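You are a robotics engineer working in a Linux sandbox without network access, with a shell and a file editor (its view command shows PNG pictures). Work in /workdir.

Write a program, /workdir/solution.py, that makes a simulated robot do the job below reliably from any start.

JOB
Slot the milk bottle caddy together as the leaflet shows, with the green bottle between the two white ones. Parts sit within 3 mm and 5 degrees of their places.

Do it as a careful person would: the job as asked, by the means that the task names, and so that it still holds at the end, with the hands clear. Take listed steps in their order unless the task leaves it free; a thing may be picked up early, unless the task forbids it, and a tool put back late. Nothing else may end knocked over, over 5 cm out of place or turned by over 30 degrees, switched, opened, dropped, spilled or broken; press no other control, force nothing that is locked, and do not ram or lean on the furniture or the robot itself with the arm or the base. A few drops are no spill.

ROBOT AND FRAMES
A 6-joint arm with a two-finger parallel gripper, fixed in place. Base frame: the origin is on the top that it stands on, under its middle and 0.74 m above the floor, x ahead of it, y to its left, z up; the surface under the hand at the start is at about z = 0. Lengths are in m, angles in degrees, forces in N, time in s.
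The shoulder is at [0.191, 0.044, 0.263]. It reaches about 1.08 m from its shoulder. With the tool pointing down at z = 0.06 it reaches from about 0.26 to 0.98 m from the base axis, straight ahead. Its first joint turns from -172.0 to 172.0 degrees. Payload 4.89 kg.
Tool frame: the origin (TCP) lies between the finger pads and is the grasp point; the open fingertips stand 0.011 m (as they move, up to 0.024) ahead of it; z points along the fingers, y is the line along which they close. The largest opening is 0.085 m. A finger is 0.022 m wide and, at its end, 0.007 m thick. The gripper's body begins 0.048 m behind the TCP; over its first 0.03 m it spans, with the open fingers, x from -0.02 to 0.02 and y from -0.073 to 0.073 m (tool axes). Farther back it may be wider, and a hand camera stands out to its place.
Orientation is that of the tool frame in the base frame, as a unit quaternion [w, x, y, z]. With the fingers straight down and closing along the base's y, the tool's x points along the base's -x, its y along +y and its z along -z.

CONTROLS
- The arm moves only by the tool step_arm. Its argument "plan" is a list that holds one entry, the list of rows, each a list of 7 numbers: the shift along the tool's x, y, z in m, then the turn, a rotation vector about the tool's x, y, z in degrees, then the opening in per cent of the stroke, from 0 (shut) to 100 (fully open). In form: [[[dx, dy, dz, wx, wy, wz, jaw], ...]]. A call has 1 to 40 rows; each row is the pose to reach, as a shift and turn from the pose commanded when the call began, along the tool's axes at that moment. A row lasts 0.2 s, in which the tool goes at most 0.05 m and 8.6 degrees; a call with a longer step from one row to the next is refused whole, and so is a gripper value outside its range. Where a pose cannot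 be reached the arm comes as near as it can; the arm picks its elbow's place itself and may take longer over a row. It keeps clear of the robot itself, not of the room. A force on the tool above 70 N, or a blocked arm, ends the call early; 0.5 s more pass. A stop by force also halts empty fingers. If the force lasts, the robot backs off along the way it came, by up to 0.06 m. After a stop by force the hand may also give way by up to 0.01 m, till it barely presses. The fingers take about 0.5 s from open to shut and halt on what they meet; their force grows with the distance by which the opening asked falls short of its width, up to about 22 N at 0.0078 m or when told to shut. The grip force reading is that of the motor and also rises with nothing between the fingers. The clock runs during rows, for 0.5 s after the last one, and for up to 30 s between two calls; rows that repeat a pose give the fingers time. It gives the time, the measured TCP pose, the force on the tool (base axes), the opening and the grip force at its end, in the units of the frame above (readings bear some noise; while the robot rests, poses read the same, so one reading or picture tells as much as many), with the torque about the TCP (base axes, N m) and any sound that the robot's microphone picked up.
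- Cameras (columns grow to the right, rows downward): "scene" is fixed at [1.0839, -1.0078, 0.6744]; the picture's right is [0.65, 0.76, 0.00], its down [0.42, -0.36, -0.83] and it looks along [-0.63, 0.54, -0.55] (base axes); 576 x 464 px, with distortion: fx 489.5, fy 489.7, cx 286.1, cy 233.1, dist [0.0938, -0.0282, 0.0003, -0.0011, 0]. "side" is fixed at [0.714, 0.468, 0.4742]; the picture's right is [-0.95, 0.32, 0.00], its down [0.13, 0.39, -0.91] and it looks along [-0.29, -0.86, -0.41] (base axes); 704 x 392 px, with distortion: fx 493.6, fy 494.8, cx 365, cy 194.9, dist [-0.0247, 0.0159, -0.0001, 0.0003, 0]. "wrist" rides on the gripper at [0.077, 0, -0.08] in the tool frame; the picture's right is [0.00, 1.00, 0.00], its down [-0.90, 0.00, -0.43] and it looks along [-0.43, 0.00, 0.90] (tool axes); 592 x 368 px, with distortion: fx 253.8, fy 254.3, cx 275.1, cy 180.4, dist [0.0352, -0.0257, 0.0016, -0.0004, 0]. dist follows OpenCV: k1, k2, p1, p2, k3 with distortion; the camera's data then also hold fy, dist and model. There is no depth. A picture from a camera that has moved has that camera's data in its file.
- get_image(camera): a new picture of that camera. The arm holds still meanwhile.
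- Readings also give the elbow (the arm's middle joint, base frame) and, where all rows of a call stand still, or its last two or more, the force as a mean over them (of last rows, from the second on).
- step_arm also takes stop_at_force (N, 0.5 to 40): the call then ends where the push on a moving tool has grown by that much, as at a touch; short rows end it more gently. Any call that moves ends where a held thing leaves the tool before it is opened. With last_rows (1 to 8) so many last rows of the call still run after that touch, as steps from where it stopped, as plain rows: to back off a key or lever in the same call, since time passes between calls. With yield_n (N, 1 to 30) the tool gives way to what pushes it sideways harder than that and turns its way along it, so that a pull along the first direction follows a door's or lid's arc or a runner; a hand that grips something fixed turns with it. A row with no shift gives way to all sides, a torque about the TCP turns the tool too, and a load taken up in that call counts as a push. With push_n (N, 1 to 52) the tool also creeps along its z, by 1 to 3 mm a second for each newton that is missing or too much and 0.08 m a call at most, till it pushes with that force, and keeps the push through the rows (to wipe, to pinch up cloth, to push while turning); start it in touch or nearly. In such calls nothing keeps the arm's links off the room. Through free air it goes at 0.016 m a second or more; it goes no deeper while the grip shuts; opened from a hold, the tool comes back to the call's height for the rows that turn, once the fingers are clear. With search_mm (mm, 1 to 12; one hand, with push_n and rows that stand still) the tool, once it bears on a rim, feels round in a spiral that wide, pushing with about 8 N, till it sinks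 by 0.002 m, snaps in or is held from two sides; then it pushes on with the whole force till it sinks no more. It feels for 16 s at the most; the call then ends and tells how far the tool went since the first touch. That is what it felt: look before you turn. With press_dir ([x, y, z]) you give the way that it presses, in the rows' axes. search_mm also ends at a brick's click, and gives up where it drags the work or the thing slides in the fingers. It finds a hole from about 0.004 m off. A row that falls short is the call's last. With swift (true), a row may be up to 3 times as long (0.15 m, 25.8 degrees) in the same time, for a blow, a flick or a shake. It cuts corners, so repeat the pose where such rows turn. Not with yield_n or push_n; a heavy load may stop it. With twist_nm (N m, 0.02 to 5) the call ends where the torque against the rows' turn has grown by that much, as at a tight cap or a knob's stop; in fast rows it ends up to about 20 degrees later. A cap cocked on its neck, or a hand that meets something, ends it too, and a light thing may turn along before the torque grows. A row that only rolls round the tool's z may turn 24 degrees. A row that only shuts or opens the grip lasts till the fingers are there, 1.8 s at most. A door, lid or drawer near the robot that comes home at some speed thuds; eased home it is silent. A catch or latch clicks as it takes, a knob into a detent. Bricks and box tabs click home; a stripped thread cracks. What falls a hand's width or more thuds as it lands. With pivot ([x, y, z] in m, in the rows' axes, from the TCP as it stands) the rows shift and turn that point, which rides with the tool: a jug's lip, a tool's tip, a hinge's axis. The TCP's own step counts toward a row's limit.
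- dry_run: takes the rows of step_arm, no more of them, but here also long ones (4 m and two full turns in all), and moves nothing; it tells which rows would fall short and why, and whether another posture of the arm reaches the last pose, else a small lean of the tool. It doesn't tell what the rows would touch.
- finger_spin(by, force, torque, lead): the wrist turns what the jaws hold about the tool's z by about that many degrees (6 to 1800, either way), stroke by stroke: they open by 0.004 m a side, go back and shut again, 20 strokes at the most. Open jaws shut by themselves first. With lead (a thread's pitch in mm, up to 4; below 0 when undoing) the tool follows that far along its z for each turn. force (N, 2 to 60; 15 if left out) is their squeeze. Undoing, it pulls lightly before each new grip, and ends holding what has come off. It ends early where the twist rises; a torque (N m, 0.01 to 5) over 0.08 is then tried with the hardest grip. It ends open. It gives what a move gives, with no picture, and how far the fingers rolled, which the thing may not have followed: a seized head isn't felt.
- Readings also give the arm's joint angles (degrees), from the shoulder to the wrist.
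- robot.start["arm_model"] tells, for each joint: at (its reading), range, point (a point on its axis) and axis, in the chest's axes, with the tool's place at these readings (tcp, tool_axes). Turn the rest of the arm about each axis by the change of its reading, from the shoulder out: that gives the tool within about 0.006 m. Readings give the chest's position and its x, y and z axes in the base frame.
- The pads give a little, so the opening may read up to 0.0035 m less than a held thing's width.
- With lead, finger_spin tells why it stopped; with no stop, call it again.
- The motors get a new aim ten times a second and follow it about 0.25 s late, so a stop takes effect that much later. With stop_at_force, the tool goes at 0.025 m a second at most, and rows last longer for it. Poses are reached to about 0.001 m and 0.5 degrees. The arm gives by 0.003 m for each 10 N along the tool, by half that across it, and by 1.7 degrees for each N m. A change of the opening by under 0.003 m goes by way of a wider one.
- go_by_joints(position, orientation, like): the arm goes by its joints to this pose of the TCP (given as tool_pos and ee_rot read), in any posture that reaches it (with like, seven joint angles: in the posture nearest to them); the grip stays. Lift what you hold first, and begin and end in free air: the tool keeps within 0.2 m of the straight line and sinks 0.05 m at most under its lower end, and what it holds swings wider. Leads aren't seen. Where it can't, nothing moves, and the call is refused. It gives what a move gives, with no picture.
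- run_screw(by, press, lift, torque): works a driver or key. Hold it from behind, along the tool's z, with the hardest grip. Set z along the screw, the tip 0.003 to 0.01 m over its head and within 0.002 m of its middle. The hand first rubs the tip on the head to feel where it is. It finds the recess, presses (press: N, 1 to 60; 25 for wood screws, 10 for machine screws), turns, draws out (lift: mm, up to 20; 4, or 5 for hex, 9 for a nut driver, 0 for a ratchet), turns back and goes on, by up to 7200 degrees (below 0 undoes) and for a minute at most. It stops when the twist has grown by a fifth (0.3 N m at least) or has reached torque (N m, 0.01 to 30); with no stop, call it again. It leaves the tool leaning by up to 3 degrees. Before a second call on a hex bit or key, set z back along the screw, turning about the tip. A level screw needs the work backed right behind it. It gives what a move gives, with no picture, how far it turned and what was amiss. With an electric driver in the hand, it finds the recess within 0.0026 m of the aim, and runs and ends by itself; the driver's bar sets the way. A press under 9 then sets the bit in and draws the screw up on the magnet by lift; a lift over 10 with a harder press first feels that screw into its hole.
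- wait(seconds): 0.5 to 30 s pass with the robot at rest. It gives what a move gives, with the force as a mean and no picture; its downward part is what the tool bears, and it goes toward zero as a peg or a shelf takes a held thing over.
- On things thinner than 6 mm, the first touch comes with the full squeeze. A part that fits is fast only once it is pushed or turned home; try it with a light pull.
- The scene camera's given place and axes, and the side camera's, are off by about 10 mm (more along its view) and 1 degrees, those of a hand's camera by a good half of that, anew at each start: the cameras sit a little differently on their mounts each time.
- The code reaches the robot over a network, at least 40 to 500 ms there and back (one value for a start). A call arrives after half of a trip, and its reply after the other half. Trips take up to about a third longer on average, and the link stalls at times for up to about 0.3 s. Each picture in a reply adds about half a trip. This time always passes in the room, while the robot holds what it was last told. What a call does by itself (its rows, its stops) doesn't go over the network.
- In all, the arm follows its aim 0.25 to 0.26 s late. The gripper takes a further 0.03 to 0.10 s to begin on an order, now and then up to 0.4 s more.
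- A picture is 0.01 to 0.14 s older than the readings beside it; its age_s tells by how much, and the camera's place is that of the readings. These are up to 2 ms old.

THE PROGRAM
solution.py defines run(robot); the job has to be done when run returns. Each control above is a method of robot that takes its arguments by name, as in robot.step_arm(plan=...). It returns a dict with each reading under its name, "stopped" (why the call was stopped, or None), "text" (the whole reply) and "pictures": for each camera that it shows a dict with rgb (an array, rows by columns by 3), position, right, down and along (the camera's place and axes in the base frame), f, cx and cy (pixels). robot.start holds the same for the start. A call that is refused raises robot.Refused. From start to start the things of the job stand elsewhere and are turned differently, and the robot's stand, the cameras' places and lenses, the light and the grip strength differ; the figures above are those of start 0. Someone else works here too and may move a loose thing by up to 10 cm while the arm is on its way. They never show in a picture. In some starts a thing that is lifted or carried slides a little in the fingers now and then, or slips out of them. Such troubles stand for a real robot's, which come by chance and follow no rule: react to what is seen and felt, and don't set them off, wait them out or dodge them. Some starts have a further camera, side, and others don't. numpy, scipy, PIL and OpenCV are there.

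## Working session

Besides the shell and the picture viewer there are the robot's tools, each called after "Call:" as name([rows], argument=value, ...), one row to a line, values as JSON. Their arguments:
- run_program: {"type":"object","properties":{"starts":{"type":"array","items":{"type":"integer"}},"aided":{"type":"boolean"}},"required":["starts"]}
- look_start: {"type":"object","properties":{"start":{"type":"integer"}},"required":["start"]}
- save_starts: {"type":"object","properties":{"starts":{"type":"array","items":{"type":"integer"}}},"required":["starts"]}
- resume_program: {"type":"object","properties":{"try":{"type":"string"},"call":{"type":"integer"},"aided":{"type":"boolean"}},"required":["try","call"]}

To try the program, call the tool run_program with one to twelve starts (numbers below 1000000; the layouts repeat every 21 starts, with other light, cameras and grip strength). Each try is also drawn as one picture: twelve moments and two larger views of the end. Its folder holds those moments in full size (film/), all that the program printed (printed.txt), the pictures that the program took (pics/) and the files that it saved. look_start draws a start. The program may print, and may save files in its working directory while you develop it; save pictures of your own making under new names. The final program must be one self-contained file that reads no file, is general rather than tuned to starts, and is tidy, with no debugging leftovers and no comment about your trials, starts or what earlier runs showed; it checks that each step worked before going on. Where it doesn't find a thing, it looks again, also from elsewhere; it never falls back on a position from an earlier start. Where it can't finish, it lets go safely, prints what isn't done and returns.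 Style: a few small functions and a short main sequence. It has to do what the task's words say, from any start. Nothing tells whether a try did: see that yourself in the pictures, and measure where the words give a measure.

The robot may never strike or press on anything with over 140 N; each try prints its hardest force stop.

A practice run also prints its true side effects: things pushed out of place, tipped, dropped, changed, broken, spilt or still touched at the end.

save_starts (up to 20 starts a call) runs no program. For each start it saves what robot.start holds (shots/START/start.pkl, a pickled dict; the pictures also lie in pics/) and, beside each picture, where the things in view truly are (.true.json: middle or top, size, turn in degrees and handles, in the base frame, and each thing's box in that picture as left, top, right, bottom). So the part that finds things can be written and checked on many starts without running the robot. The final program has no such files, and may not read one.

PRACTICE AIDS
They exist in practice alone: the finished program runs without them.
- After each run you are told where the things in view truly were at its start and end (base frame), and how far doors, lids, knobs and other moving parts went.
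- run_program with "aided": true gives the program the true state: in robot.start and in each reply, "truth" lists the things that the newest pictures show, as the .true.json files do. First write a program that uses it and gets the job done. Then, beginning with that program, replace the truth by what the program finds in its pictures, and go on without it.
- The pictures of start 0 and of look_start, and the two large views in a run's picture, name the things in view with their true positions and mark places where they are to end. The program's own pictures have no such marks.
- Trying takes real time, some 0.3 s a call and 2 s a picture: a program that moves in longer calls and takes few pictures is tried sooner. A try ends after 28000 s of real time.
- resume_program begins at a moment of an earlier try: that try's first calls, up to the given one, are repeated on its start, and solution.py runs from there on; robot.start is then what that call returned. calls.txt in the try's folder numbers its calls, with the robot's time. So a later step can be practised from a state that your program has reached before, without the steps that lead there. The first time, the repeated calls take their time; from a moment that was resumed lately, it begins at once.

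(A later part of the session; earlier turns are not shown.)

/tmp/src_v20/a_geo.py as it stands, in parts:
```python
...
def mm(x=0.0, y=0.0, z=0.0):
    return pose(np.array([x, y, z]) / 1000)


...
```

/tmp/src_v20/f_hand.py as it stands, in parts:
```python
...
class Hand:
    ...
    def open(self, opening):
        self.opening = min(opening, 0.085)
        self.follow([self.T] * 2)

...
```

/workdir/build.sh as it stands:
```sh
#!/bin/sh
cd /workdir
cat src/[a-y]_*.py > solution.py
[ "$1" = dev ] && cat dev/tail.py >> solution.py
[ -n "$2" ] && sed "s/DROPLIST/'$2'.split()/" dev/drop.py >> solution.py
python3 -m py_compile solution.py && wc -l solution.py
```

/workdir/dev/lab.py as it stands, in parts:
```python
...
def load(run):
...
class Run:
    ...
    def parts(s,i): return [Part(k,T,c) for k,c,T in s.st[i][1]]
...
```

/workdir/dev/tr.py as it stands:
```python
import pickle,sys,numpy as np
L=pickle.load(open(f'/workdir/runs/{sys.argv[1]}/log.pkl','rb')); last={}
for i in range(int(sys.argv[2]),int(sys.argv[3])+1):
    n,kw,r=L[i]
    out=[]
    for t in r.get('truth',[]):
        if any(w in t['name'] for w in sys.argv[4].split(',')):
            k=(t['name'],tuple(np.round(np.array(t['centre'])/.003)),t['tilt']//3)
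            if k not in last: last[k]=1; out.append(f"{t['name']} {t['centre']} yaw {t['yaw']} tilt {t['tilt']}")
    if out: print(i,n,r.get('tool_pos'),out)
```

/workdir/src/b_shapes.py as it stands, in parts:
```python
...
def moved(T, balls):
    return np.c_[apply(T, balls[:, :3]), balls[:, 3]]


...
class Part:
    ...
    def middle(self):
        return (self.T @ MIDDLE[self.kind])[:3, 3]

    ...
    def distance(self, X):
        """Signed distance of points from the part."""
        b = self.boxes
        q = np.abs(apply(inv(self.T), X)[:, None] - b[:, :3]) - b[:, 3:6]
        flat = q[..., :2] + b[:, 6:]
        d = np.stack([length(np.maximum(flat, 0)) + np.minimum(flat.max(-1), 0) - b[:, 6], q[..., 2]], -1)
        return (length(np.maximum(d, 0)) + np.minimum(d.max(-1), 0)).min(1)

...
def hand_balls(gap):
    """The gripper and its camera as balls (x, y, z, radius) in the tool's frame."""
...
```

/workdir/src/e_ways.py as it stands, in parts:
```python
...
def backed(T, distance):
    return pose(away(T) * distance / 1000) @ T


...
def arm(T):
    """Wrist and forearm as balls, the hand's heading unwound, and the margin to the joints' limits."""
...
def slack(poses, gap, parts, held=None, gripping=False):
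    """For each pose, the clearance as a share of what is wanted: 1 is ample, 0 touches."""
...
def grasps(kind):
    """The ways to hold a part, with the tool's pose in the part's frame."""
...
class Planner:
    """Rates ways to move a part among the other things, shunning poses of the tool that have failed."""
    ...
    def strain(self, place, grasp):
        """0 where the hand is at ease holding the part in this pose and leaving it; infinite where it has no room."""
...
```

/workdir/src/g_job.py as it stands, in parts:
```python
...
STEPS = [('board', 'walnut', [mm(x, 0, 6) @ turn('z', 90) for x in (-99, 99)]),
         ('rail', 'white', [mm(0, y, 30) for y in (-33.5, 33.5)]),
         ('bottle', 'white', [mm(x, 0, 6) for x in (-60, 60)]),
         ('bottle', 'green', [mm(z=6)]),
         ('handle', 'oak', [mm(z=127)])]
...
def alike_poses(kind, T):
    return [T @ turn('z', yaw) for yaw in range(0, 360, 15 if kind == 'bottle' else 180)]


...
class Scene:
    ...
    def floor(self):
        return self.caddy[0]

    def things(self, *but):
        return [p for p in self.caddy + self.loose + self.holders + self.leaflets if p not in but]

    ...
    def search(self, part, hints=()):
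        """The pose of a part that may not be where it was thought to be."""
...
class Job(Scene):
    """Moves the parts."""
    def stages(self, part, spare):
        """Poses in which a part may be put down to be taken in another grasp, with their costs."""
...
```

```bash
cd /workdir && for s in 43 100; do echo == $s; grep -n -E "DROPPED|STUCK|search ->|drag|stop|SOUND|raised|plan ->" runs/027_start$s/trace.txt | cut -c1-140 | awk '/DROPPED/{f=1} f' | sed -n 1,62p; done
```

```text
== 43
66:[151 311] DROPPED rail
71:[165 349] search -> rail err [0.7 0.3 0.4] yaw -0.3 tilt 118.4/119
72:[165 349] plan -> rail cost 8.11 g[24] stage True
84:[196 417] plan -> rail cost 5.31 g[32] stage False
98:[229 488] plan -> rail cost 1.29 g[0] stage False
99:[229 488] plan -> rail cost 1.29 g[0] stage False
105:[245 519] DROPPED rail
110:[259 557] search -> rail err [0.4 0.8 0.2] yaw -0.3 tilt 113.7/114
111:[259 557] plan -> rail cost inf g[0] stage False
112:[259 557] drag white rail [ 383.4 -103.2   16.2]
115:[268 597] drag -> [ 428.3 -103.2   15.7]
120:[282 638] search -> rail err [0.1 0.  0.2] yaw -0.3 tilt 89.7/90
121:[282 638] plan -> rail cost inf g[0] stage False
122:[282 638] drag white rail [ 408.1 -106.     8.2]
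125:[291 678] drag -> [408.1 -60.9   7.7]
130:[305 717] search -> rail err [-0.4  0.3 -0.2] yaw -0.2 tilt 89.7/90
131:[305 717] plan -> rail cost inf g[0] stage False
132:[305 717] drag white rail [409.6 -98.7   7.8]
135:[314 754] drag -> [410.  -53.7   7.7]
140:[328 790] search -> rail err [-0.4  0.3  0.4] yaw -0.2 tilt 89.6/90
141:[328 790] plan -> rail cost inf g[0] stage False
142:[328 790] drag white rail [410.6 -93.7   8.4]
144:[338 824] search -> handle err [ 0.   0.6 -0.4] yaw -0.3 tilt 0.5/0
145:[338 824] drag raised Trouble('a handle nearby has been moved')
150:[352 868] search -> rail err [-0.4 -0.1  0.2] yaw -0.2 tilt 89.6/90
151:[352 868] plan -> rail cost inf g[0] stage False
152:[352 868] drag white rail [410.6 -94.1   8.2]
155:[361 905] drag -> [388.2 -54.9   7.8]
160:[375 944] search -> rail err [0.2 0.9 0.6] yaw -0.3 tilt 89.3/90
161:[375 944] plan -> rail cost inf g[0] stage False
162:[375 944] drag white rail [407.2 -87.1   8.6]
165:[384 979] drag -> [384.9 -48.    7.6]
170:[398 1017] search -> rail err [-0.2  0.2  0.6] yaw -0.4 tilt 89.6/90
171:[398 1017] plan -> rail cost inf g[0] stage False
172:[398 1017] drag white rail [404.8 -82.8   8.6]
174:[408 1050] search -> handle err [-0.2  0.8 -0. ] yaw -0.5 tilt 1.2/0
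175:[408 1050] drag raised Trouble('a handle nearby has been moved')
180:[423 1095] search -> rail err [0.2 0.1 0.1] yaw -0.4 tilt 90.3/90
181:[423 1095] STUCK the white rail did not go into its seat
183:[425 1109] plan -> bottle cost 1.00 g[132] stage False
184:[425 1109] plan -> bottle cost 1.00 g[132] stage False
185:[425 1109] plan -> bottle cost 1.00 g[132] stage False
199:[452 1172] plan -> bottle cost 1.00 g[132] stage False
200:[452 1172] plan -> bottle cost 1.00 g[132] stage False
214:[480 1231] plan -> bottle cost 1.10 g[73] stage False
215:[480 1231] plan -> bottle cost 1.10 g[73] stage False
229:[508 1302] plan -> handle cost 1.11 g[0] stage False
230:[508 1302] plan -> handle cost 1.11 g[0] stage False
236:[524 1329] DROPPED handle
241:[538 1364] search -> handle err [ 0.6  0.3 -0. ] yaw 0.1 tilt 0.4/0
242:[538 1364] plan -> handle cost 1.09 g[0] stage False
== 100
78:[172 295] DROPPED rail
83:[186 329] search -> rail err [-0.5 -0.1 -0.4] yaw -0.2 tilt 63.5/63
84:[186 329] plan -> rail cost inf g[0] stage False
85:[186 329] drag white rail [ 394.5 -295.1   12.6]
87:[196 362] search -> handle err [-0.  -0.4 -0.2] yaw -0.3 tilt 0.9/0
88:[196 362] drag raised Trouble('a handle nearby has been moved')
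93:[210 405] search -> rail err [-0.6 -0.  -0.3] yaw -0.2 tilt 63.4/63
94:[210 405] plan -> rail cost inf g[0] stage False
95:[210 405] drag white rail [ 394.4 -295.    12.7]
98:[219 440] drag -> [ 394.7 -339.9   10.8]
103:[233 476] search -> rail err [-0.5  0.4  0.6] yaw -0.2 tilt 64.2/65
104:[233 476] plan -> rail cost inf g[0] stage False
105:[233 476] drag white rail [ 394.5 -296.6   12.6]
108:[242 511] drag -> [ 394.4 -341.5   11.8]
113:[256 547] search -> rail err [-0.5 -0.3 -0.4] yaw 0.4 tilt 89.9/90
114:[256 547] plan -> rail cost inf g[0] stage False
115:[256 547] drag white rail [ 396.5 -326.3    3.6]
118:[265 586] drag -> [ 374.1 -365.1    3.6]
123:[279 621] search -> rail err [-0.5 -0.1 -0.2] yaw 0.3 tilt 89.7/90
124:[279 621] plan -> rail cost inf g[0] stage False
125:[279 621] drag white rail [ 448.5 -382.1    3.8]
128:[288 656] drag -> [ 403.5 -382.     3.4]
133:[302 690] search -> rail err [-0.9  0.2 -0.4] yaw 0.3 tilt 89.8/90
134:[302 690] plan -> rail cost inf g[0] stage False
135:[302 690] drag white rail [ 404.1 -382.8    3.6]
138:[311 723] drag -> [ 359.  -382.6    3.6]
143:[325 759] search -> rail err [-1.  -0.1 -0.5] yaw 0.3 tilt 89.8/90
144:[325 759] plan -> rail cost inf g[0] stage False
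145:[325 759] drag white rail [ 360.  -382.1    3.5]
148:[334 792] drag -> [ 398.8 -359.5    4.1]
153:[348 826] search -> rail err [-0.3 -0.1 -0.2] yaw 0.4 tilt 90.0/90
154:[348 826] STUCK the white rail did not go into its seat
156:[350 842] plan -> rail cost 1.28 g[0] stage False
157:[350 842] plan -> rail cost 1.28 g[0] stage False
160:[355 851] pick raised Trouble('the rail is not where it was')
165:[369 886] search -> rail err [-0.9  0.  -0.6] yaw -0.2 tilt 0.1/0
166:[369 886] plan -> rail cost 1.27 g[0] stage False
172:[384 919] DROPPED rail
177:[398 951] search -> rail err [-0.8 -0.2 -0.4] yaw -0.4 tilt 0.1/0
178:[398 951] plan -> rail cost 1.27 g[14] stage False
192:[430 1004] plan -> bottle cost 1.00 g[48] stage False
193:[430 1004] plan -> bottle cost 1.00 g[48] stage False
194:[430 1004] plan -> bottle cost 1.00 g[48] stage False
208:[457 1054] plan -> bottle cost 1.00 g[60] stage False
209:[457 1054] plan -> bottle cost 1.00 g[60] stage False
223:[486 1100] plan -> bottle cost 1.10 g[109] stage False
224:[486 1100] plan -> bottle cost 1.10 g[109] stage False
238:[514 1159] plan -> handle cost 1.11 g[0] stage False
239:[514 1159] plan -> handle cost 1.11 g[0] stage False
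244:[522 1178] pick raised Trouble('the fingers did not get round the handle')
249:[536 1210] search -> handle err [-0.6 -0.8 -0.6] yaw -0.3 tilt 0.4/0
250:[536 1210] plan -> handle cost 1.10 g[14] stage False
256:[551 1237] DROPPED handle
261:[566 1276] search -> handle err [-1.   0.2 -0.5] yaw 0.6 tilt 90.4/90
262:[566 1276] plan -> handle cost inf g[0] stage False
263:[566 1276] drag oak handle [ 441.  -307.8    5.5]
266:[575 1301] drag -> [ 418.5 -346.5    5.3]
271:[589 1333] search -> handle err [-0.   0.3  1.7] yaw 0.2 tilt 99.4/90
272:[589 1333] plan -> handle cost inf g[0] stage False
273:[589 1333] drag oak handle [ 421.  -345.7    7.7]
276:[598 1362] drag -> [ 381.7 -368.3    6.1]
281:[612 1394] search -> handle err [-0.7 -0.1  1.8] yaw 0.2 tilt 99.6/90
```

```bash
cd /workdir && cat > /tmp/t.py <<'EOF'
exec(open('/workdir/dev/lab.py').read())
A=Run('027_start100'); ps=A.parts(max(k for k in A.st if k<=302))
me=min((p for p in ps if p.kind=='rail'),key=lambda p:p.middle[1]); me.T=mm(0,30)@me.T
J=Job.__new__(Job); J.caddy=ps[:3]; J.loose=ps[3:-1]; J.holders=[]; J.leaflets=ps[-1:]; J.failed=[]
P=Planner(me,J.things(me),[]); G=grasps('rail'); st=J.stages(me,[])
goals=[T for S in STEPS[1][2] for T in alike_poses('rail',J.floor.T@S)]
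for k,g in enumerate(G):
    if k>=22: break
    if g.width>0.02: continue
    row=[]
    for _,S in st[2:]:
        T=S@g.T; B=np.vstack([moved(T,hand_balls(.024)),arm(T)[0]]); who=min(P.others,key=lambda p:(p.distance(B[:,:3])-B[:,3]).min())
        row.append(f"{P.strain(S,g):5.1f} m{arm(T)[2]:5.1f} s{slack([T,backed(T,40)],g.width+.016,P.others,gripping=True).min():5.1f} {who.kind} z{T[:2,2]}")
    print(k,'| stage',row,'| seat',np.round([P.strain(T,g) for T in goals+[st[0][1]]],1))
EOF
OMP_NUM_THREADS=1 python3 /tmp/t.py
```

```text
0 | stage ['  inf m -3.9 s -6.1 bottle z[-0.52  0.85]', '  inf m  5.1 s -0.7 handle z[ 0.52 -0.85]'] | seat [0.1 0.1 0.1 0.1 0. ]
1 | stage ['  inf m -4.6 s -6.8 bottle z[-0.52  0.85]', '  inf m  4.9 s -0.7 handle z[ 0.52 -0.85]'] | seat [0. 0. 0. 0. 0.]
2 | stage ['  inf m -3.2 s -5.4 bottle z[-0.33  0.94]', '  inf m  5.6 s -0.7 handle z[ 0.33 -0.94]'] | seat [inf inf inf inf  0.]
3 | stage ['  inf m -3.9 s -6.1 bottle z[-0.33  0.94]', '  inf m  5.4 s -0.6 handle z[ 0.33 -0.94]'] | seat [1.1 1.1 1.1 1.1 0. ]
4 | stage ['  inf m -4.0 s -6.3 bottle z[-0.7   0.72]', '  inf m  4.3 s -1.1 leaflet z[ 0.7  -0.72]'] | seat [inf inf inf inf  0.]
5 | stage ['  inf m -4.7 s -6.9 bottle z[-0.7   0.72]', '  inf m  4.3 s -1.1 leaflet z[ 0.7  -0.72]'] | seat [inf inf inf inf  0.]
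6 | stage ['  inf m -3.5 s -5.7 board z[-0.86  0.51]', '  inf m  1.3 s -1.1 leaflet z[ 0.86 -0.51]'] | seat [inf inf inf inf  0.]
7 | stage ['  inf m -4.2 s -6.4 bottle z[-0.86  0.51]', '  inf m  1.3 s -1.1 leaflet z[ 0.86 -0.51]'] | seat [inf inf inf inf  0.]
14 | stage ['  inf m -2.4 s -4.5 bottle z[-0.13  0.99]', '  inf m  4.2 s -0.7 handle z[ 0.13 -0.99]'] | seat [0.1 0.1 0.1 0.1 0. ]
15 | stage ['  inf m -3.1 s -5.2 bottle z[-0.13  0.99]', '  inf m  4.1 s -0.5 handle z[ 0.13 -0.99]'] | seat [0. 0. 0. 0. 0.]
16 | stage ['  inf m -3.2 s -5.4 bottle z[-0.33  0.94]', '  inf m  5.6 s -0.7 handle z[ 0.33 -0.94]'] | seat [inf inf inf inf  0.]
17 | stage ['  inf m -3.9 s -6.1 bottle z[-0.33  0.94]', '  inf m  5.4 s -0.6 handle z[ 0.33 -0.94]'] | seat [1.1 1.1 1.1 1.1 0. ]
18 | stage ['  inf m -1.0 s -2.9 bottle z[0.1 1. ]', '  inf m  1.7 s -0.7 handle z[-0.1 -1. ]'] | seat [inf inf inf inf  0.]
19 | stage ['  inf m -1.7 s -3.6 bottle z[0.1 1. ]', '  inf m  1.6 s -0.6 handle z[-0.1 -1. ]'] | seat [inf inf inf inf  0.]
20 | stage ['  inf m  1.2 s -0.5 board z[0.35 0.94]', '  inf m  0.0 s -0.3 tray z[-0.35 -0.94]'] | seat [inf inf inf inf  0.]
21 | stage ['  inf m  0.5 s -1.2 bottle z[0.35 0.94]', '  inf m  0.0 s -0.4 tray z[-0.35 -0.94]'] | seat [inf inf inf inf  0.]
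```

```bash
cd /workdir && ./build.sh dev "board bottle bottle"
```

```text
1507 solution.py
```

Call:
run_program(starts=[43,59,95,96,101,102,103,30], aided=true)

```text
start 43: the program ran to its end; ended at 1066 s after 464 calls; force stops 0; side effects: none; picture: runs/028_start43/film.png
truly, at the start (base frame, m): caddy floor middle [0.365, -0.35, 0.009], turned 143.0 degrees; caddy end board middle [0.331, -0.831, 0.01], turned 85.0 degrees; caddy side rail middle [0.405, -0.073, 0.024], turned -172.0 degrees; caddy end board middle [0.342, -0.704, 0.01], turned 85.0 degrees; caddy side rail middle [0.397, -0.013, 0.024], turned -172.0 degrees; caddy handle middle [0.414, -0.14, 0.015], turned -172.0 degrees; white milk bottle middle [0.488, -0.687, 0.054], turned -114.0 degrees; green milk bottle middle [0.46, -0.859, 0.054], turned 22.0 degrees; white milk bottle middle [0.492, -0.782, 0.054], turned 175.0 degrees; caddy rail tray middle [0.403, -0.053, 0.009], turned 98.0 degrees; caddy leaflet middle [0.053, -0.505, 0.133], turned 94.0 degrees
truly, at the end (base frame, m): caddy floor middle [0.364, -0.349, 0.009], turned 143.0 degrees; caddy end board middle [0.285, -0.289, 0.079], turned 53.0 degrees; caddy side rail middle [0.344, -0.376, 0.05], turned 143.0 degrees; caddy end board middle [0.443, -0.409, 0.079], turned -127.0 degrees; caddy side rail middle [0.384, -0.322, 0.05], turned 143.0 degrees; caddy handle middle [0.364, -0.349, 0.138], turned 143.0 degrees; white milk bottle middle [0.413, -0.385, 0.056], turned 140.0 degrees; green milk bottle middle [0.365, -0.349, 0.056], turned 15.0 degrees; white milk bottle middle [0.317, -0.312, 0.056], turned -9.0 degrees; caddy rail tray middle [0.403, -0.053, 0.009],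 turned 98.0 degrees
Trying again: the board slipped out of the fingers.
Trying again: the bottle slipped out of the fingers.
Trying again: the bottle is not where it was.
Trying again: the bottle slipped out of the fingers.
The caddy is together.
calls 465 t 1065 cpu 255

start 59: the program ran to its end; ended at 1098 s after 489 calls; force stops 0; side effects: caddy bottle0 broken; picture: runs/028_start59/film.png
truly, at the start (base frame, m): caddy floor middle [0.414, -0.435, 0.009], turned -128.0 degrees; caddy end board middle [0.359, -0.813, 0.01], turned 91.0 degrees; caddy side rail middle [0.402, -0.084, 0.024], turned 171.0 degrees; caddy end board middle [0.356, -0.685, 0.01], turned 91.0 degrees; caddy side rail middle [0.411, -0.024, 0.024], turned 171.0 degrees; caddy handle middle [0.391, -0.151, 0.015], turned 171.0 degrees; white milk bottle middle [0.535, -0.649, 0.054], turned 145.0 degrees; green milk bottle middle [0.516, -0.831, 0.054], turned -179.0 degrees; white milk bottle middle [0.514, -0.746, 0.054], turned -179.0 degrees; caddy leaflet middle [0.066, -0.456, 0.133], turned 90.0 degrees; caddy board tray middle [0.419, -0.748, 0.007], turned 91.0 degrees
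truly, at the end (base frame, m): caddy floor middle [0.415, -0.435, 0.009], turned -128.0 degrees; caddy end board middle [0.477, -0.358, 0.079], turned -38.0 degrees; caddy side rail middle [0.389, -0.415, 0.05], turned -128.0 degrees; caddy end board middle [0.354, -0.513, 0.079], turned 142.0 degrees; caddy side rail middle [0.441, -0.456, 0.05], turned -128.0 degrees; caddy handle middle [0.415, -0.436, 0.138], turned -128.0 degrees; white milk bottle middle [1.797, -8.846, -60.734], turned -143.0 degrees; green milk bottle middle [0.415, -0.435, 0.056], turned -172.0 degrees; white milk bottle middle [0.453, -0.388, 0.056], turned 40.0 degrees; caddy board tray middle [0.419, -0.748, 0.007], turned 91.0 degrees; caddy leaflet middle [0.066, -0.456, 0.133], turned 90.0 degrees
Trying again: the board slipped out of the fingers.
Trying again: the bottle slipped out of the fingers.
STUCK a white bottle was not found
Trying again: the bottle is not where it was.
Trying again: the bottle slipped out of the fingers.
The caddy is together.
calls 490 t 1097 cpu 259

start 95: the program ran to its end; ended at 1104 s after 538 calls; force stops 0; side effects: none; picture: runs/028_start95/film.png
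truly, at the start (base frame, m): caddy floor middle [0.381, -0.389, 0.009], turned 81.0 degrees; caddy end board middle [0.346, -0.804, 0.01], turned 88.0 degrees; caddy side rail middle [0.398, -0.063, 0.024], turned -177.0 degrees; caddy end board middle [0.35, -0.676, 0.01], turned 88.0 degrees; caddy side rail middle [0.395, -0.003, 0.024], turned -177.0 degrees; caddy handle middle [0.401, -0.131, 0.015], turned -177.0 degrees; white milk bottle middle [0.502, -0.549, 0.05], turned 14.0 degrees; green milk bottle middle [0.482, -0.787, 0.054], turned 179.0 degrees; white milk bottle middle [0.5, -0.668, 0.054], turned 105.0 degrees; caddy rail tray middle [0.397, -0.043, 0.009], turned 93.0 degrees
truly, at the end (base frame, m): caddy floor middle [0.381, -0.389, 0.009], turned 82.0 degrees; caddy end board middle [0.395, -0.291, 0.079], turned -8.0 degrees; caddy side rail middle [0.348, -0.384, 0.05], turned -98.0 degrees; caddy end board middle [0.366, -0.487, 0.079], turned 172.0 degrees; caddy side rail middle [0.414, -0.393, 0.05], turned -98.0 degrees; caddy handle middle [0.381, -0.389, 0.138], turned -98.0 degrees; white milk bottle middle [0.373, -0.448, 0.056], turned -79.0 degrees; green milk bottle middle [0.38, -0.388, 0.056], turned -175.0 degrees; white milk bottle middle [0.389, -0.329, 0.056], turned 137.0 degrees; caddy board tray middle [0.409, -0.742, 0.007], turned 88.0 degrees
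Trying again: the board slipped out of the fingers.
Trying again: the bottle is not where it was.
Trying again: the bottle slipped out of the fingers.
Trying again: the bottle slipped out of the fingers.
Trying again: the bottle slipped out of the fingers.
The caddy is together.
calls 539 t 1103 cpu 303

start 96: the program ran to its end; ended at 1071 s after 539 calls; force stops 0; side effects: none; picture: runs/028_start96/film.png
truly, at the start (base frame, m): caddy floor middle [0.29, -0.42, 0.009], turned 70.0 degrees; caddy end board middle [0.28, -0.853, 0.01], turned 83.0 degrees; caddy side rail middle [0.324, -0.103, 0.024], turned 166.0 degrees; caddy end board middle [0.296, -0.726, 0.01], turned 83.0 degrees; caddy side rail middle [0.339, -0.045, 0.024], turned 166.0 degrees; caddy handle middle [0.468, -0.425, 0.011], turned -114.0 degrees; white milk bottle middle [0.464, -0.711, 0.054], turned -84.0 degrees; green milk bottle middle [0.415, -0.891, 0.054], turned 79.0 degrees; white milk bottle middle [0.443, -0.809, 0.054], turned 173.0 degrees; caddy rail tray middle [0.329, -0.084, 0.009], turned 76.0 degrees
truly, at the end (base frame, m): caddy floor middle [0.291, -0.42, 0.009], turned 70.0 degrees; caddy end board middle [0.325, -0.327, 0.079], turned 160.0 degrees; caddy side rail middle [0.322, -0.432, 0.05], turned -110.0 degrees; caddy end board middle [0.257, -0.513, 0.079], turned 160.0 degrees; caddy side rail middle [0.259, -0.409, 0.05], turned -110.0 degrees; caddy handle middle [0.291, -0.42, 0.138], turned -110.0 degrees; white milk bottle middle [0.27, -0.477, 0.056], turned 19.0 degrees; green milk bottle middle [0.291, -0.42, 0.056], turned 74.0 degrees; white milk bottle middle [0.312, -0.364, 0.056], turned 71.0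 degrees; caddy board tray middle [0.349, -0.797, 0.007], turned 83.0 degrees; caddy leaflet middle [-0.005, -0.427, 0.133], turned 79.0 degrees
Trying again: the board slipped out of the fingers.
Trying again: the bottle slipped out of the fingers.
Trying again: the bottle slipped out of the fingers.
Trying again: the bottle had to be drawn into the open.
The caddy is together.
calls 540 t 1070 cpu 330

start 101: the program ran to its end; ended at 1167 s after 532 calls; force stops 0; side effects: caddy bottle0 broken; picture: runs/028_start101/film.png
truly, at the start (base frame, m): caddy floor middle [0.414, -0.435, 0.009], turned -128.0 degrees; caddy end board middle [0.359, -0.813, 0.01], turned 91.0 degrees; caddy side rail middle [0.402, -0.084, 0.024], turned 171.0 degrees; caddy end board middle [0.356, -0.685, 0.01], turned 91.0 degrees; caddy side rail middle [0.411, -0.024, 0.024], turned 171.0 degrees; caddy handle middle [0.391, -0.151, 0.015], turned 171.0 degrees; white milk bottle middle [0.535, -0.648, 0.054], turned 145.0 degrees; green milk bottle middle [0.516, -0.831, 0.054], turned -179.0 degrees; white milk bottle middle [0.514, -0.746, 0.054], turned -179.0 degrees; caddy rail tray middle [0.405, -0.064, 0.009], turned 81.0 degrees
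truly, at the end (base frame, m): caddy floor middle [0.415, -0.435, 0.009], turned -128.0 degrees; caddy end board middle [0.476, -0.358, 0.079], turned -38.0 degrees; caddy side rail middle [0.441, -0.456, 0.05], turned -128.0 degrees; caddy end board middle [0.354, -0.513, 0.079], turned -38.0 degrees; caddy side rail middle [0.388, -0.415, 0.05], turned -128.0 degrees; caddy handle middle [0.415, -0.436, 0.138], turned -128.0 degrees; white milk bottle middle [1.815, -8.813, -60.748], turned -120.0 degrees; green milk bottle middle [0.415, -0.436, 0.056], turned -172.0 degrees; white milk bottle middle [0.452, -0.388, 0.056], turned 129.0 degrees; caddy board tray middle [0.419, -0.748, 0.007], turned 91.0 degrees; caddy leaflet middle [0.066, -0.456, 0.133], turned 90.0 degrees
Trying again: the board slipped out of the fingers.
Trying again: the bottle slipped out of the fingers.
Trying again: the bottle is not where it was.
Trying again: the bottle is not where it was.
STUCK the hand has no room to move the white bottle
Trying again: the bottle slipped out of the fingers.
Trying again: the bottle is not where it was.
The caddy is together.
calls 533 t 1167 cpu 363

start 102: the program ran to its end; ended at 819 s after 402 calls; force stops 0; side effects: none; picture: runs/028_start102/film.png
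truly, at the start (base frame, m): caddy floor middle [0.425, -0.344, 0.009], turned 160.0 degrees; caddy end board middle [0.363, -0.85, 0.01], turned 95.0 degrees; caddy side rail middle [0.404, -0.084, 0.024], turned 170.0 degrees; caddy end board middle [0.353, -0.722, 0.01], turned 95.0 degrees; caddy side rail middle [0.414, -0.024, 0.024], turned 170.0 degrees; caddy handle middle [0.393, -0.151, 0.015], turned 170.0 degrees; white milk bottle middle [0.506, -0.689, 0.054], turned -175.0 degrees; green milk bottle middle [0.504, -0.88, 0.054], turned -74.0 degrees; white milk bottle middle [0.513, -0.773, 0.054], turned -175.0 degrees; caddy rail tray middle [0.407, -0.064, 0.009], turned 80.0 degrees
truly, at the end (base frame, m): caddy floor middle [0.425, -0.344, 0.009], turned 161.0 degrees; caddy end board middle [0.331, -0.311, 0.079], turned 71.0 degrees; caddy side rail middle [0.413, -0.375, 0.05], turned 161.0 degrees; caddy end board middle [0.518, -0.377, 0.079], turned -109.0 degrees; caddy side rail middle [0.436, -0.312, 0.05], turned 161.0 degrees; caddy handle middle [0.424, -0.344, 0.138], turned 161.0 degrees; white milk bottle middle [0.482, -0.364, 0.056], turned -170.0 degrees; green milk bottle middle [0.425, -0.343, 0.056], turned -4.0 degrees; white milk bottle middle [0.368, -0.324, 0.056], turned 85.0 degrees; caddy rail tray middle [0.407, -0.064, 0.009], turned 80.0 degrees
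Trying again: the board slipped out of the fingers.
Trying again: the bottle slipped out of the fingers.
Trying again: the bottle slipped out of the fingers.
The caddy is together.
calls 403 t 819 cpu 180

start 103: the program ran to its end; ended at 900 s after 459 calls; force stops 0; side effects: caddy bottle2 broken; picture: runs/028_start103/film.png
truly, at the start (base frame, m): caddy floor middle [0.345, -0.371, 0.009], turned 30.0 degrees; caddy end board middle [0.305, -0.894, 0.01], turned 93.0 degrees; caddy side rail middle [0.338, -0.105, 0.024], turned -180.0 degrees; caddy end board middle [0.298, -0.767, 0.01], turned 93.0 degrees; caddy side rail middle [0.338, -0.045, 0.024], turned -180.0 degrees; caddy handle middle [0.322, -0.079, 0.015], turned -1.0 degrees; white milk bottle middle [0.373, -0.556, 0.05], turned -13.0 degrees; green milk bottle middle [0.462, -0.907, 0.054], turned -177.0 degrees; white milk bottle middle [0.445, -0.753, 0.054], turned -116.0 degrees; caddy rail tray middle [0.338, -0.085, 0.009], turned 90.0 degrees
truly, at the end (base frame, m): caddy floor middle [0.346, -0.371, 0.009], turned 31.0 degrees; caddy end board middle [0.431, -0.32, 0.079], turned -59.0 degrees; caddy side rail middle [0.363, -0.4, 0.05], turned -149.0 degrees; caddy end board middle [0.261, -0.422, 0.079], turned 121.0 degrees; caddy side rail middle [0.329, -0.342, 0.05], turned -149.0 degrees; caddy handle middle [0.346, -0.371, 0.138], turned 31.0 degrees; white milk bottle middle [0.295, -0.401, 0.056], turned -38.0 degrees; green milk bottle middle [0.346, -0.371, 0.056], turned -162.0 degrees; white milk bottle middle [-0.219, -8.857, -60.74], turned -148.0 degrees; caddy leaflet middle [0.077, -0.578, 0.133], turned 91.0 degrees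; caddy board tray middle [0.363, -0.827, 0.007], turned 93.0 degrees
Trying again: the board slipped out of the fingers.
Trying again: the bottle slipped out of the fingers.
Trying again: the bottle is not where it was.
Trying again: the bottle slipped out of the fingers.
STUCK a white bottle was not found
The caddy is together.
calls 460 t 900 cpu 239

start 30: the program ran to its end; ended at 1173 s after 532 calls; force stops 0; side effects: none; picture: runs/028_start30/film.png
truly, at the start (base frame, m): caddy floor middle [0.438, -0.422, 0.009], turned -28.0 degrees; caddy end board middle [0.336, -0.799, 0.01], turned 91.0 degrees; caddy side rail middle [0.419, -0.089, 0.024], turned -174.0 degrees; caddy end board middle [0.333, -0.671, 0.01], turned 91.0 degrees; caddy side rail middle [0.413, -0.029, 0.024], turned -174.0 degrees; caddy handle middle [0.457, -0.15, 0.015], turned 170.0 degrees; white milk bottle middle [0.489, -0.646, 0.054], turned -179.0 degrees; green milk bottle middle [0.472, -0.817, 0.054], turned -165.0 degrees; white milk bottle middle [0.491, -0.731, 0.054], turned -179.0 degrees; caddy leaflet middle [0.148, -0.385, 0.133], turned 81.0 degrees; caddy board tray middle [0.396, -0.733, 0.007], turned 91.0 degrees
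truly, at the end (base frame, m): caddy floor middle [0.439, -0.419, 0.009], turned -29.0 degrees; caddy end board middle [0.353, -0.372, 0.079], turned 61.0 degrees; caddy side rail middle [0.423, -0.449, 0.05], turned 151.0 degrees; caddy end board middle [0.526, -0.467, 0.079], turned 61.0 degrees; caddy side rail middle [0.455, -0.391, 0.05], turned 151.0 degrees; caddy handle middle [0.439, -0.42, 0.138], turned 151.0 degrees; white milk bottle middle [0.493, -0.448, 0.056], turned -24.0 degrees; green milk bottle middle [0.439, -0.418, 0.056], turned -153.0 degrees; white milk bottle middle [0.387, -0.39, 0.056], turned 69.0 degrees; caddy rail tray middle [0.419, -0.068, 0.009], turned 96.0 degrees; caddy leaflet middle [0.148, -0.385, 0.133], turned 81.0 degrees
Trying again: the board slipped out of the fingers.
Trying again: stopped in row 10: the held thing left the tool; the commanded pose is now the measured one.
Trying again: the bottle slipped out of the fingers.
Trying again: the bottle slipped out of the fingers.
The caddy is together.
calls 533 t 1173 cpu 280
```

```bash
cd /workdir && for s in 59 101 103; do echo == $s; grep -n -E "DROPPED|STUCK|search ->|drag|stop|SOUND|raised|plan -> bottle|pick ==== white b" runs/028_start$s/trace.txt | cut -c1-140 | awk '/pick ==== white b/{f=1} f' | sed -n 1,22p; OMP_NUM_THREADS=1 python3 dev/tr.py 028_start$s 240 440 "white milk" | cut -c1-150 | awk '!/0.0(5[0-9])\] yaw [-0-9.]* tilt 0/' | head -24; done
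```

```text
== 59
108:[242 467] pick ==== white bottle
113:[255 508]    SOUND ['heard: crash']
114:[255 508] DROPPED bottle
119:[303 614] search raised Stuck('a white bottle was not found')
120:[303 614] STUCK a white bottle was not found
122:[305 624] plan -> bottle cost 1.00 g[24] stage False
123:[305 624] plan -> bottle cost 1.00 g[24] stage False
124:[305 624] pick ==== white bottle
126:[310 642] pick raised Trouble('the bottle is not where it was')
131:[324 682] search -> bottle err [-0.2 -1.7  0.7] yaw 0.0 tilt 0.2/0
132:[324 682] plan -> bottle cost 1.00 g[24] stage False
133:[324 682] pick ==== white bottle
138:[339 719] DROPPED bottle
143:[353 755] search -> bottle err [-0.2 -1.8  0.4] yaw 0.0 tilt 90.9/90
144:[353 755] plan -> bottle cost 5.34 g[81] stage True
145:[353 755] pick ==== white bottle
153:[374 818] plan -> bottle cost 2.33 g[226] stage True
154:[374 818] pick ==== white bottle
162:[398 894] plan -> bottle cost 1.00 g[84] stage False
163:[398 894] pick ==== white bottle
176:[426 961] plan -> bottle cost 1.10 g[73] stage False
177:[426 961] plan -> bottle cost 1.10 g[73] stage False
252 step_arm [0.5345, -0.6492, 0.1418] ['white milk bottle [0.536, -0.649, 0.084] yaw 145.0 tilt 0']
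253 step_arm [0.4329, -0.5407, 0.1623] ['white milk bottle [0.437, -0.531, 0.105] yaw 123.0 tilt 9']
254 step_arm [0.433, -0.5407, 0.1621] ['white milk bottle [0.579, -0.519, 0.025] yaw -28.0 tilt 90']
255 step_arm [0.433, -0.5407, 0.1621] ['white milk bottle [1.797, -8.846, -60.734] yaw -143.0 tilt 84']
336 step_arm [0.5153, -0.6916, 0.142] ['white milk bottle [0.515, -0.692, 0.084] yaw -178.0 tilt 0']
337 step_arm [0.4252, -0.6447, 0.1719] ['white milk bottle [0.429, -0.631, 0.116] yaw 164.0 tilt 14']
338 step_arm [0.4252, -0.6446, 0.1716] ['white milk bottle [0.451, -0.722, 0.029] yaw -103.0 tilt 90']
339 step_arm [0.4252, -0.6446, 0.1715] ['white milk bottle [0.431, -0.805, 0.029] yaw 77.0 tilt 90']
340 step_arm [0.4252, -0.6446, 0.1715] ['white milk bottle [0.43, -0.812, 0.029] yaw 77.0 tilt 90']
365 step_arm [0.4256, -0.8109, 0.0708] ['white milk bottle [0.43, -0.812, 0.058] yaw 77.0 tilt 90']
366 step_arm [0.3678, -0.8162, 0.0748] ['white milk bottle [0.372, -0.814, 0.062] yaw 122.0 tilt 89']
368 step_arm [0.3685, -0.8168, 0.0604] ['white milk bottle [0.372, -0.815, 0.048] yaw 121.0 tilt 90']
369 step_arm [0.368, -0.816, 0.0611] ['white milk bottle [0.372, -0.814, 0.048] yaw 121.0 tilt 90']
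372 step_arm [0.3677, -0.8165, 0.0416] ['white milk bottle [0.371, -0.814, 0.029] yaw 120.0 tilt 90']
373 step_arm [0.3677, -0.8165, 0.0416] ['white milk bottle [0.372, -0.815, 0.029] yaw 120.0 tilt 90']
387 step_arm [0.3746, -0.8134, 0.068] ['white milk bottle [0.371, -0.815, 0.059] yaw 121.0 tilt 90']
388 step_arm [0.3538, -0.7551, 0.1219] ['white milk bottle [0.354, -0.762, 0.115] yaw 84.0 tilt 26']
389 step_arm [0.3786, -0.8079, 0.0908] ['white milk bottle [0.371, -0.815, 0.087] yaw 33.0 tilt 0']
391 step_arm [0.3782, -0.8082, 0.078] ['white milk bottle [0.371, -0.815, 0.074] yaw 33.0 tilt 1']
393 step_arm [0.3774, -0.8074, 0.0775] ['white milk bottle [0.371, -0.814, 0.074] yaw 33.0 tilt 1']
394 step_arm [0.3794, -0.8072, 0.0771] ['white milk bottle [0.372, -0.814, 0.073] yaw 33.0 tilt 1']
396 step_arm [0.3777, -0.8064, 0.0582] ['white milk bottle [0.371, -0.813, 0.054] yaw 33.0 tilt 1']
411 step_arm [0.3716, -0.8124, 0.1399] ['white milk bottle [0.372, -0.813, 0.083] yaw 33.0 tilt 0']
412 step_arm [0.5373, -0.4913, 0.143] ['white milk bottle [0.537, -0.492, 0.086] yaw 40.0 tilt 1']
== 101
117:[245 436] pick ==== white bottle
122:[259 476]    SOUND ['heard: crash']
123:[259 476] DROPPED bottle
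128:[307 569] search -> bottle err [-361.7  379.8   -9.1] yaw 0.0 tilt 94.5/0
129:[307 569] plan -> bottle cost inf g[0] stage False
130:[307 569] drag white bottle [ 152.3 -366.2   44.9]
132:[311 606] drag raised Trouble('the bottle is not where it was')
137:[342 669] search -> bottle err [-354.8  383.8   -6.7] yaw 0.0 tilt 94.7/0
138:[342 669] plan -> bottle cost 11.91 g[174] stage True
139:[342 669] pick ==== white bottle
141:[347 708] pick raised Trouble('the bottle is not where it was')
146:[378 766] search -> bottle err [-357.1  382.2   -7. ] yaw 0.0 tilt 95.4/0
147:[378 766] plan -> bottle cost inf g[0] stage False
148:[378 766] STUCK the hand has no room to move the white bottle
150:[380 800] plan -> bottle cost 1.00 g[24] stage False
151:[380 800] plan -> bottle cost 1.00 g[24] stage False
152:[380 800] pick ==== white bottle
157:[393 834] DROPPED bottle
162:[407 866] search -> bottle err [-0.9 -1.  -0.9] yaw 0.0 tilt 81.1/73
163:[407 866] plan -> bottle cost 2.41 g[79] stage True
164:[407 866] pick ==== white bottle
166:[412 899] pick raised Trouble('the bottle is not where it was')
256 step_arm [0.5346, -0.6476, 0.1409] ['white milk bottle [0.534, -0.648, 0.084] yaw 145.0 tilt 0']
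257 step_arm [0.4427, -0.6043, 0.1693] ['white milk bottle [0.436, -0.588, 0.115] yaw 168.0 tilt 19']
258 step_arm [0.4429, -0.6043, 0.1693] ['white milk bottle [0.504, -0.514, 0.025] yaw -14.0 tilt 90']
259 step_arm [0.4429, -0.6043, 0.1692] ['white milk bottle [1.815, -8.813, -60.748] yaw -120.0 tilt 99']
390 step_arm [0.5137, -0.7459, 0.1428] ['white milk bottle [0.514, -0.746, 0.084] yaw -179.0 tilt 0']
391 step_arm [0.4587, -0.5123, 0.1703] ['white milk bottle [0.456, -0.536, 0.116] yaw 175.0 tilt 23']
392 step_arm [0.4587, -0.5124, 0.1703] ['white milk bottle [0.431, -0.605, 0.037] yaw 178.0 tilt 73']
== 103
104:[221 388] pick ==== white bottle
109:[238 427] DROPPED bottle
114:[252 462] search -> bottle err [-1.  -1.3 -1.6] yaw 0.0 tilt 88.2/90
115:[252 462] plan -> bottle cost 2.80 g[214] stage True
116:[252 462] pick ==== white bottle
124:[275 526] plan -> bottle cost 1.00 g[132] stage False
125:[275 526] pick ==== white bottle
127:[281 544] pick raised Trouble('the bottle is not where it was')
132:[296 586] search -> bottle err [ 0.1 -0.7  0.7] yaw 0.0 tilt 0.4/0
133:[296 586] plan -> bottle cost 1.00 g[48] stage False
134:[296 586] pick ==== white bottle
147:[330 644] plan -> bottle cost 1.00 g[24] stage False
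148:[330 644] plan -> bottle cost 1.00 g[24] stage False
149:[330 644] pick ==== white bottle
154:[344 677]    SOUND ['heard: crash']
155:[344 677] DROPPED bottle
160:[392 764] search raised Stuck('a white bottle was not found')
161:[392 764] STUCK a white bottle was not found
163:[394 774] plan -> bottle cost 1.20 g[110] stage False
164:[394 774] plan -> bottle cost 1.20 g[110] stage False
240 step_arm [0.3586, -0.5214, 0.2059] ['white milk bottle [0.312, -0.604, 0.025] yaw -30.0 tilt 90', 'white milk bottle [0.445, -0.753, 0.054] yaw -1
264 step_arm [0.3114, -0.6074, 0.0628] ['white milk bottle [0.312, -0.602, 0.055] yaw -30.0 tilt 90']
265 step_arm [0.3155, -0.76, 0.0927] ['white milk bottle [0.311, -0.767, 0.088] yaw -25.0 tilt 2']
267 step_arm [0.3144, -0.7591, 0.0782] ['white milk bottle [0.31, -0.766, 0.073] yaw -25.0 tilt 1']
268 step_arm [0.3144, -0.7601, 0.0772] ['white milk bottle [0.311, -0.767, 0.073] yaw -25.0 tilt 1']
270 step_arm [0.3154, -0.7598, 0.0783] ['white milk bottle [0.311, -0.767, 0.074] yaw -25.0 tilt 1']
272 step_arm [0.315, -0.7593, 0.0772] ['white milk bottle [0.311, -0.766, 0.073] yaw -25.0 tilt 1']
273 step_arm [0.3157, -0.7594, 0.0594] ['white milk bottle [0.312, -0.766, 0.055] yaw -25.0 tilt 1']
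313 step_arm [0.2809, -0.8459, 0.142] ['white milk bottle [0.281, -0.846, 0.084] yaw -25.0 tilt 0']
314 step_arm [0.3377, -0.5271, 0.1448] ['white milk bottle [0.338, -0.527, 0.087] yaw -38.0 tilt 0']
316 step_arm [0.3321, -0.4631, 0.2067] ['white milk bottle [0.332, -0.462, 0.149] yaw -38.0 tilt 0']
317 step_arm [0.2946, -0.4019, 0.1987] ['white milk bottle [0.295, -0.402, 0.141] yaw -38.0 tilt 0']
319 step_arm [0.2954, -0.4015, 0.1313] ['white milk bottle [0.295, -0.401, 0.073] yaw -38.0 tilt 0']
321 step_arm [0.2941, -0.4016, 0.1323] ['white milk bottle [0.294, -0.402, 0.074] yaw -38.0 tilt 1']
322 step_arm [0.2958, -0.4003, 0.1326] ['white milk bottle [0.296, -0.401, 0.075] yaw -38.0 tilt 1']
341 step_arm [0.445, -0.752, 0.1415] ['white milk bottle [0.445, -0.752, 0.084] yaw -116.0 tilt 0']
342 step_arm [0.3859, -0.5342, 0.1575] ['white milk bottle [0.385, -0.519, 0.101] yaw -115.0 tilt 15']
343 step_arm [0.3859, -0.5345, 0.1576] ['white milk bottle [0.466, -0.45, 0.025] yaw -11.0 tilt 90']
344 step_arm [0.3859, -0.5345, 0.1575] ['white milk bottle [-0.219, -8.857, -60.74] yaw -148.0 tilt 90']
```

```bash
cd /workdir && for r in 019_start0 023_start105 024_start42 026_start42; do echo $r; python3 - $r <<'EOF'
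import pickle,sys,numpy as np
L=pickle.load(open(f'/workdir/runs/{sys.argv[1]}/log.pkl','rb')); last=None
for i,(n,kw,r) in enumerate(L):
    for t in r.get('truth',[]):
        if 'leaflet' in t['name'] and (last is None or np.abs(np.array(t['centre'])-last).max()>0.0015):
            if last is None: first=np.array(t['centre'])
            last=np.array(t['centre']); print('  ',i,t['centre'],t['yaw'],'moved',round(1000*np.linalg.norm(last-first),1))
    if 'stop_at_force' in kw and kw['stop_at_force']==12: print('   push',i,L[i-1][2]['tool_pos'],r['tool_pos'],r['ft_force'])
EOF
done
cat > dev/layouts.py <<'EOF'
import pickle,glob,numpy as np,re
out={}
for f in sorted(glob.glob('/workdir/runs/0[12]*_start*/log.pkl')):
    n=int(re.search(r'start(\d+)',f)[1])%21
    if n in out: continue
    L=pickle.load(open(f,'rb')); seen={}
    for e in L[:22]:
        for t in e[2].get('truth',[]): seen.setdefault((t['name'],tuple(np.round(t['centre'],2))),t)
    if len(seen)==12: out[n]=list(seen.values())
pickle.dump(out,open('/workdir/dev/layouts.pkl','wb'))
for n,v in sorted(out.items()):
    g=lambda k:[(*np.round(t['centre'][:2],2).tolist(),t['yaw']) for t in v if k in t['name']][0]
    print(n,'floor',g('floor'),'leaf',g('leaflet'),'btray',g('board tray'),'rtray',g('rail tray'),'handle',g('handle'))
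EOF
python3 dev/layouts.py
```

```text
019_start0
   0 [0.176, -0.439, 0.143] 98.0 moved 0.0
   29 [0.138, -0.432, 0.134] 105.0 moved 39.7
   push 29 [0.3041, -0.4238, 0.0735] [0.239, -0.4322, 0.0726] [0.5, 0.2, 0.1]
023_start105
   6 [0.176, -0.439, 0.143] 98.0 moved 0.0
   54 [0.139, -0.432, 0.133] 105.0 moved 39.0
   push 54 [0.3044, -0.4305, 0.0718] [0.2412, -0.4375, 0.074] [0.4, 0.4, -0.2]
024_start42
   0 [0.176, -0.439, 0.143] 98.0 moved 0.0
   29 [0.14, -0.436, 0.14] 100.0 moved 36.2
   push 29 [0.3038, -0.4249, 0.0733] [0.239, -0.4337, 0.0732] [0.5, 0.7, 0.6]
   30 [0.139, -0.434, 0.133] 103.0 moved 38.7
026_start42
   0 [0.176, -0.439, 0.143] 98.0 moved 0.0
   29 [0.134, -0.432, 0.133] 105.0 moved 43.7
   push 29 [0.305, -0.4254, 0.0736] [0.2396, -0.4344, 0.0735] [0.1, -0.7, 0.2]
0 floor (0.38, -0.41, -154.0) leaf (0.18, -0.44, 98.0) btray (0.4, -0.76, 98.0) rtray (0.4, -0.06, 92.0) handle (0.39, -0.14, -180.0)
1 floor (0.36, -0.35, 143.0) leaf (0.05, -0.5, 94.0) btray (0.4, -0.77, 85.0) rtray (0.4, -0.05, 98.0) handle (0.41, -0.14, -172.0)
3 floor (0.32, -0.44, 29.0) leaf (0.05, -0.5, 98.0) btray (0.41, -0.81, 86.0) rtray (0.42, -0.14, 96.0) handle (0.41, -0.04, -161.0)
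4 floor (0.37, -0.45, -141.0) leaf (0.08, -0.5, 98.0) btray (0.4, -0.76, 88.0) rtray (0.37, -0.03, 97.0) handle (0.37, -0.1, -161.0)
5 floor (0.4, -0.45, -15.0) leaf (0.04, -0.49, 103.0) btray (0.41, -0.81, 95.0) rtray (0.41, -0.12, 89.0) handle (0.36, -0.29, 5.0)
6 floor (0.32, -0.44, -111.0) leaf (0.0, -0.44, 92.0) btray (0.37, -0.83, 91.0) rtray (0.34, -0.09, 80.0) handle (0.32, -0.17, 170.0)
7 floor (0.36, -0.42, 74.0) leaf (0.05, -0.45, 81.0) btray (0.41, -0.72, 96.0) rtray (0.39, -0.04, 85.0) handle (0.39, -0.13, 175.0)
8 floor (0.26, -0.42, -88.0) leaf (0.03, -0.5, 102.0) btray (0.34, -0.77, 90.0) rtray (0.38, -0.07, 88.0) handle (0.4, 0.03, 179.0)
9 floor (0.44, -0.42, -28.0) leaf (0.15, -0.38, 81.0) btray (0.4, -0.73, 91.0) rtray (0.42, -0.07, 96.0) handle (0.46, -0.15, 170.0)
10 floor (0.33, -0.41, 63.0) leaf (0.06, -0.59, 93.0) btray (0.41, -0.78, 90.0) rtray (0.39, -0.07, 93.0) handle (0.38, -0.12, -171.0)
11 floor (0.38, -0.39, 81.0) leaf (0.05, -0.63, 78.0) btray (0.41, -0.74, 88.0) rtray (0.4, -0.04, 93.0) handle (0.4, -0.13, -177.0)
12 floor (0.29, -0.42, 70.0) leaf (-0.0, -0.43, 79.0) btray (0.35, -0.8, 83.0) rtray (0.33, -0.08, 76.0) handle (0.47, -0.42, -114.0)
13 floor (0.32, -0.47, -125.0) leaf (0.09, -0.55, 84.0) btray (0.43, -0.75, 92.0) rtray (0.39, -0.15, 87.0) handle (0.36, -0.22, 7.0)
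14 floor (0.41, -0.45, -132.0) leaf (0.08, -0.44, 91.0) btray (0.4, -0.76, 103.0) rtray (0.38, -0.13, 89.0) handle (0.42, -0.11, -179.0)
15 floor (0.45, -0.35, 17.0) leaf (0.09, -0.47, 94.0) btray (0.4, -0.75, 88.0) rtray (0.4, -0.1, 92.0) handle (0.35, -0.21, 3.0)
16 floor (0.45, -0.5, -161.0) leaf (0.05, -0.48, 82.0) btray (0.42, -0.75, 89.0) rtray (0.38, -0.13, 98.0) handle (0.4, -0.24, 7.0)
17 floor (0.41, -0.44, -128.0) leaf (0.07, -0.46, 90.0) btray (0.42, -0.75, 91.0) rtray (0.4, -0.06, 81.0) handle (0.39, -0.15, 171.0)
18 floor (0.42, -0.34, 160.0) leaf (0.1, -0.47, 89.0) btray (0.42, -0.78, 95.0) rtray (0.41, -0.06, 80.0) handle (0.39, -0.15, 170.0)
19 floor (0.34, -0.37, 30.0) leaf (0.08, -0.58, 91.0) btray (0.36, -0.83, 93.0) rtray (0.34, -0.08, 90.0) handle (0.32, -0.08, -1.0)
```

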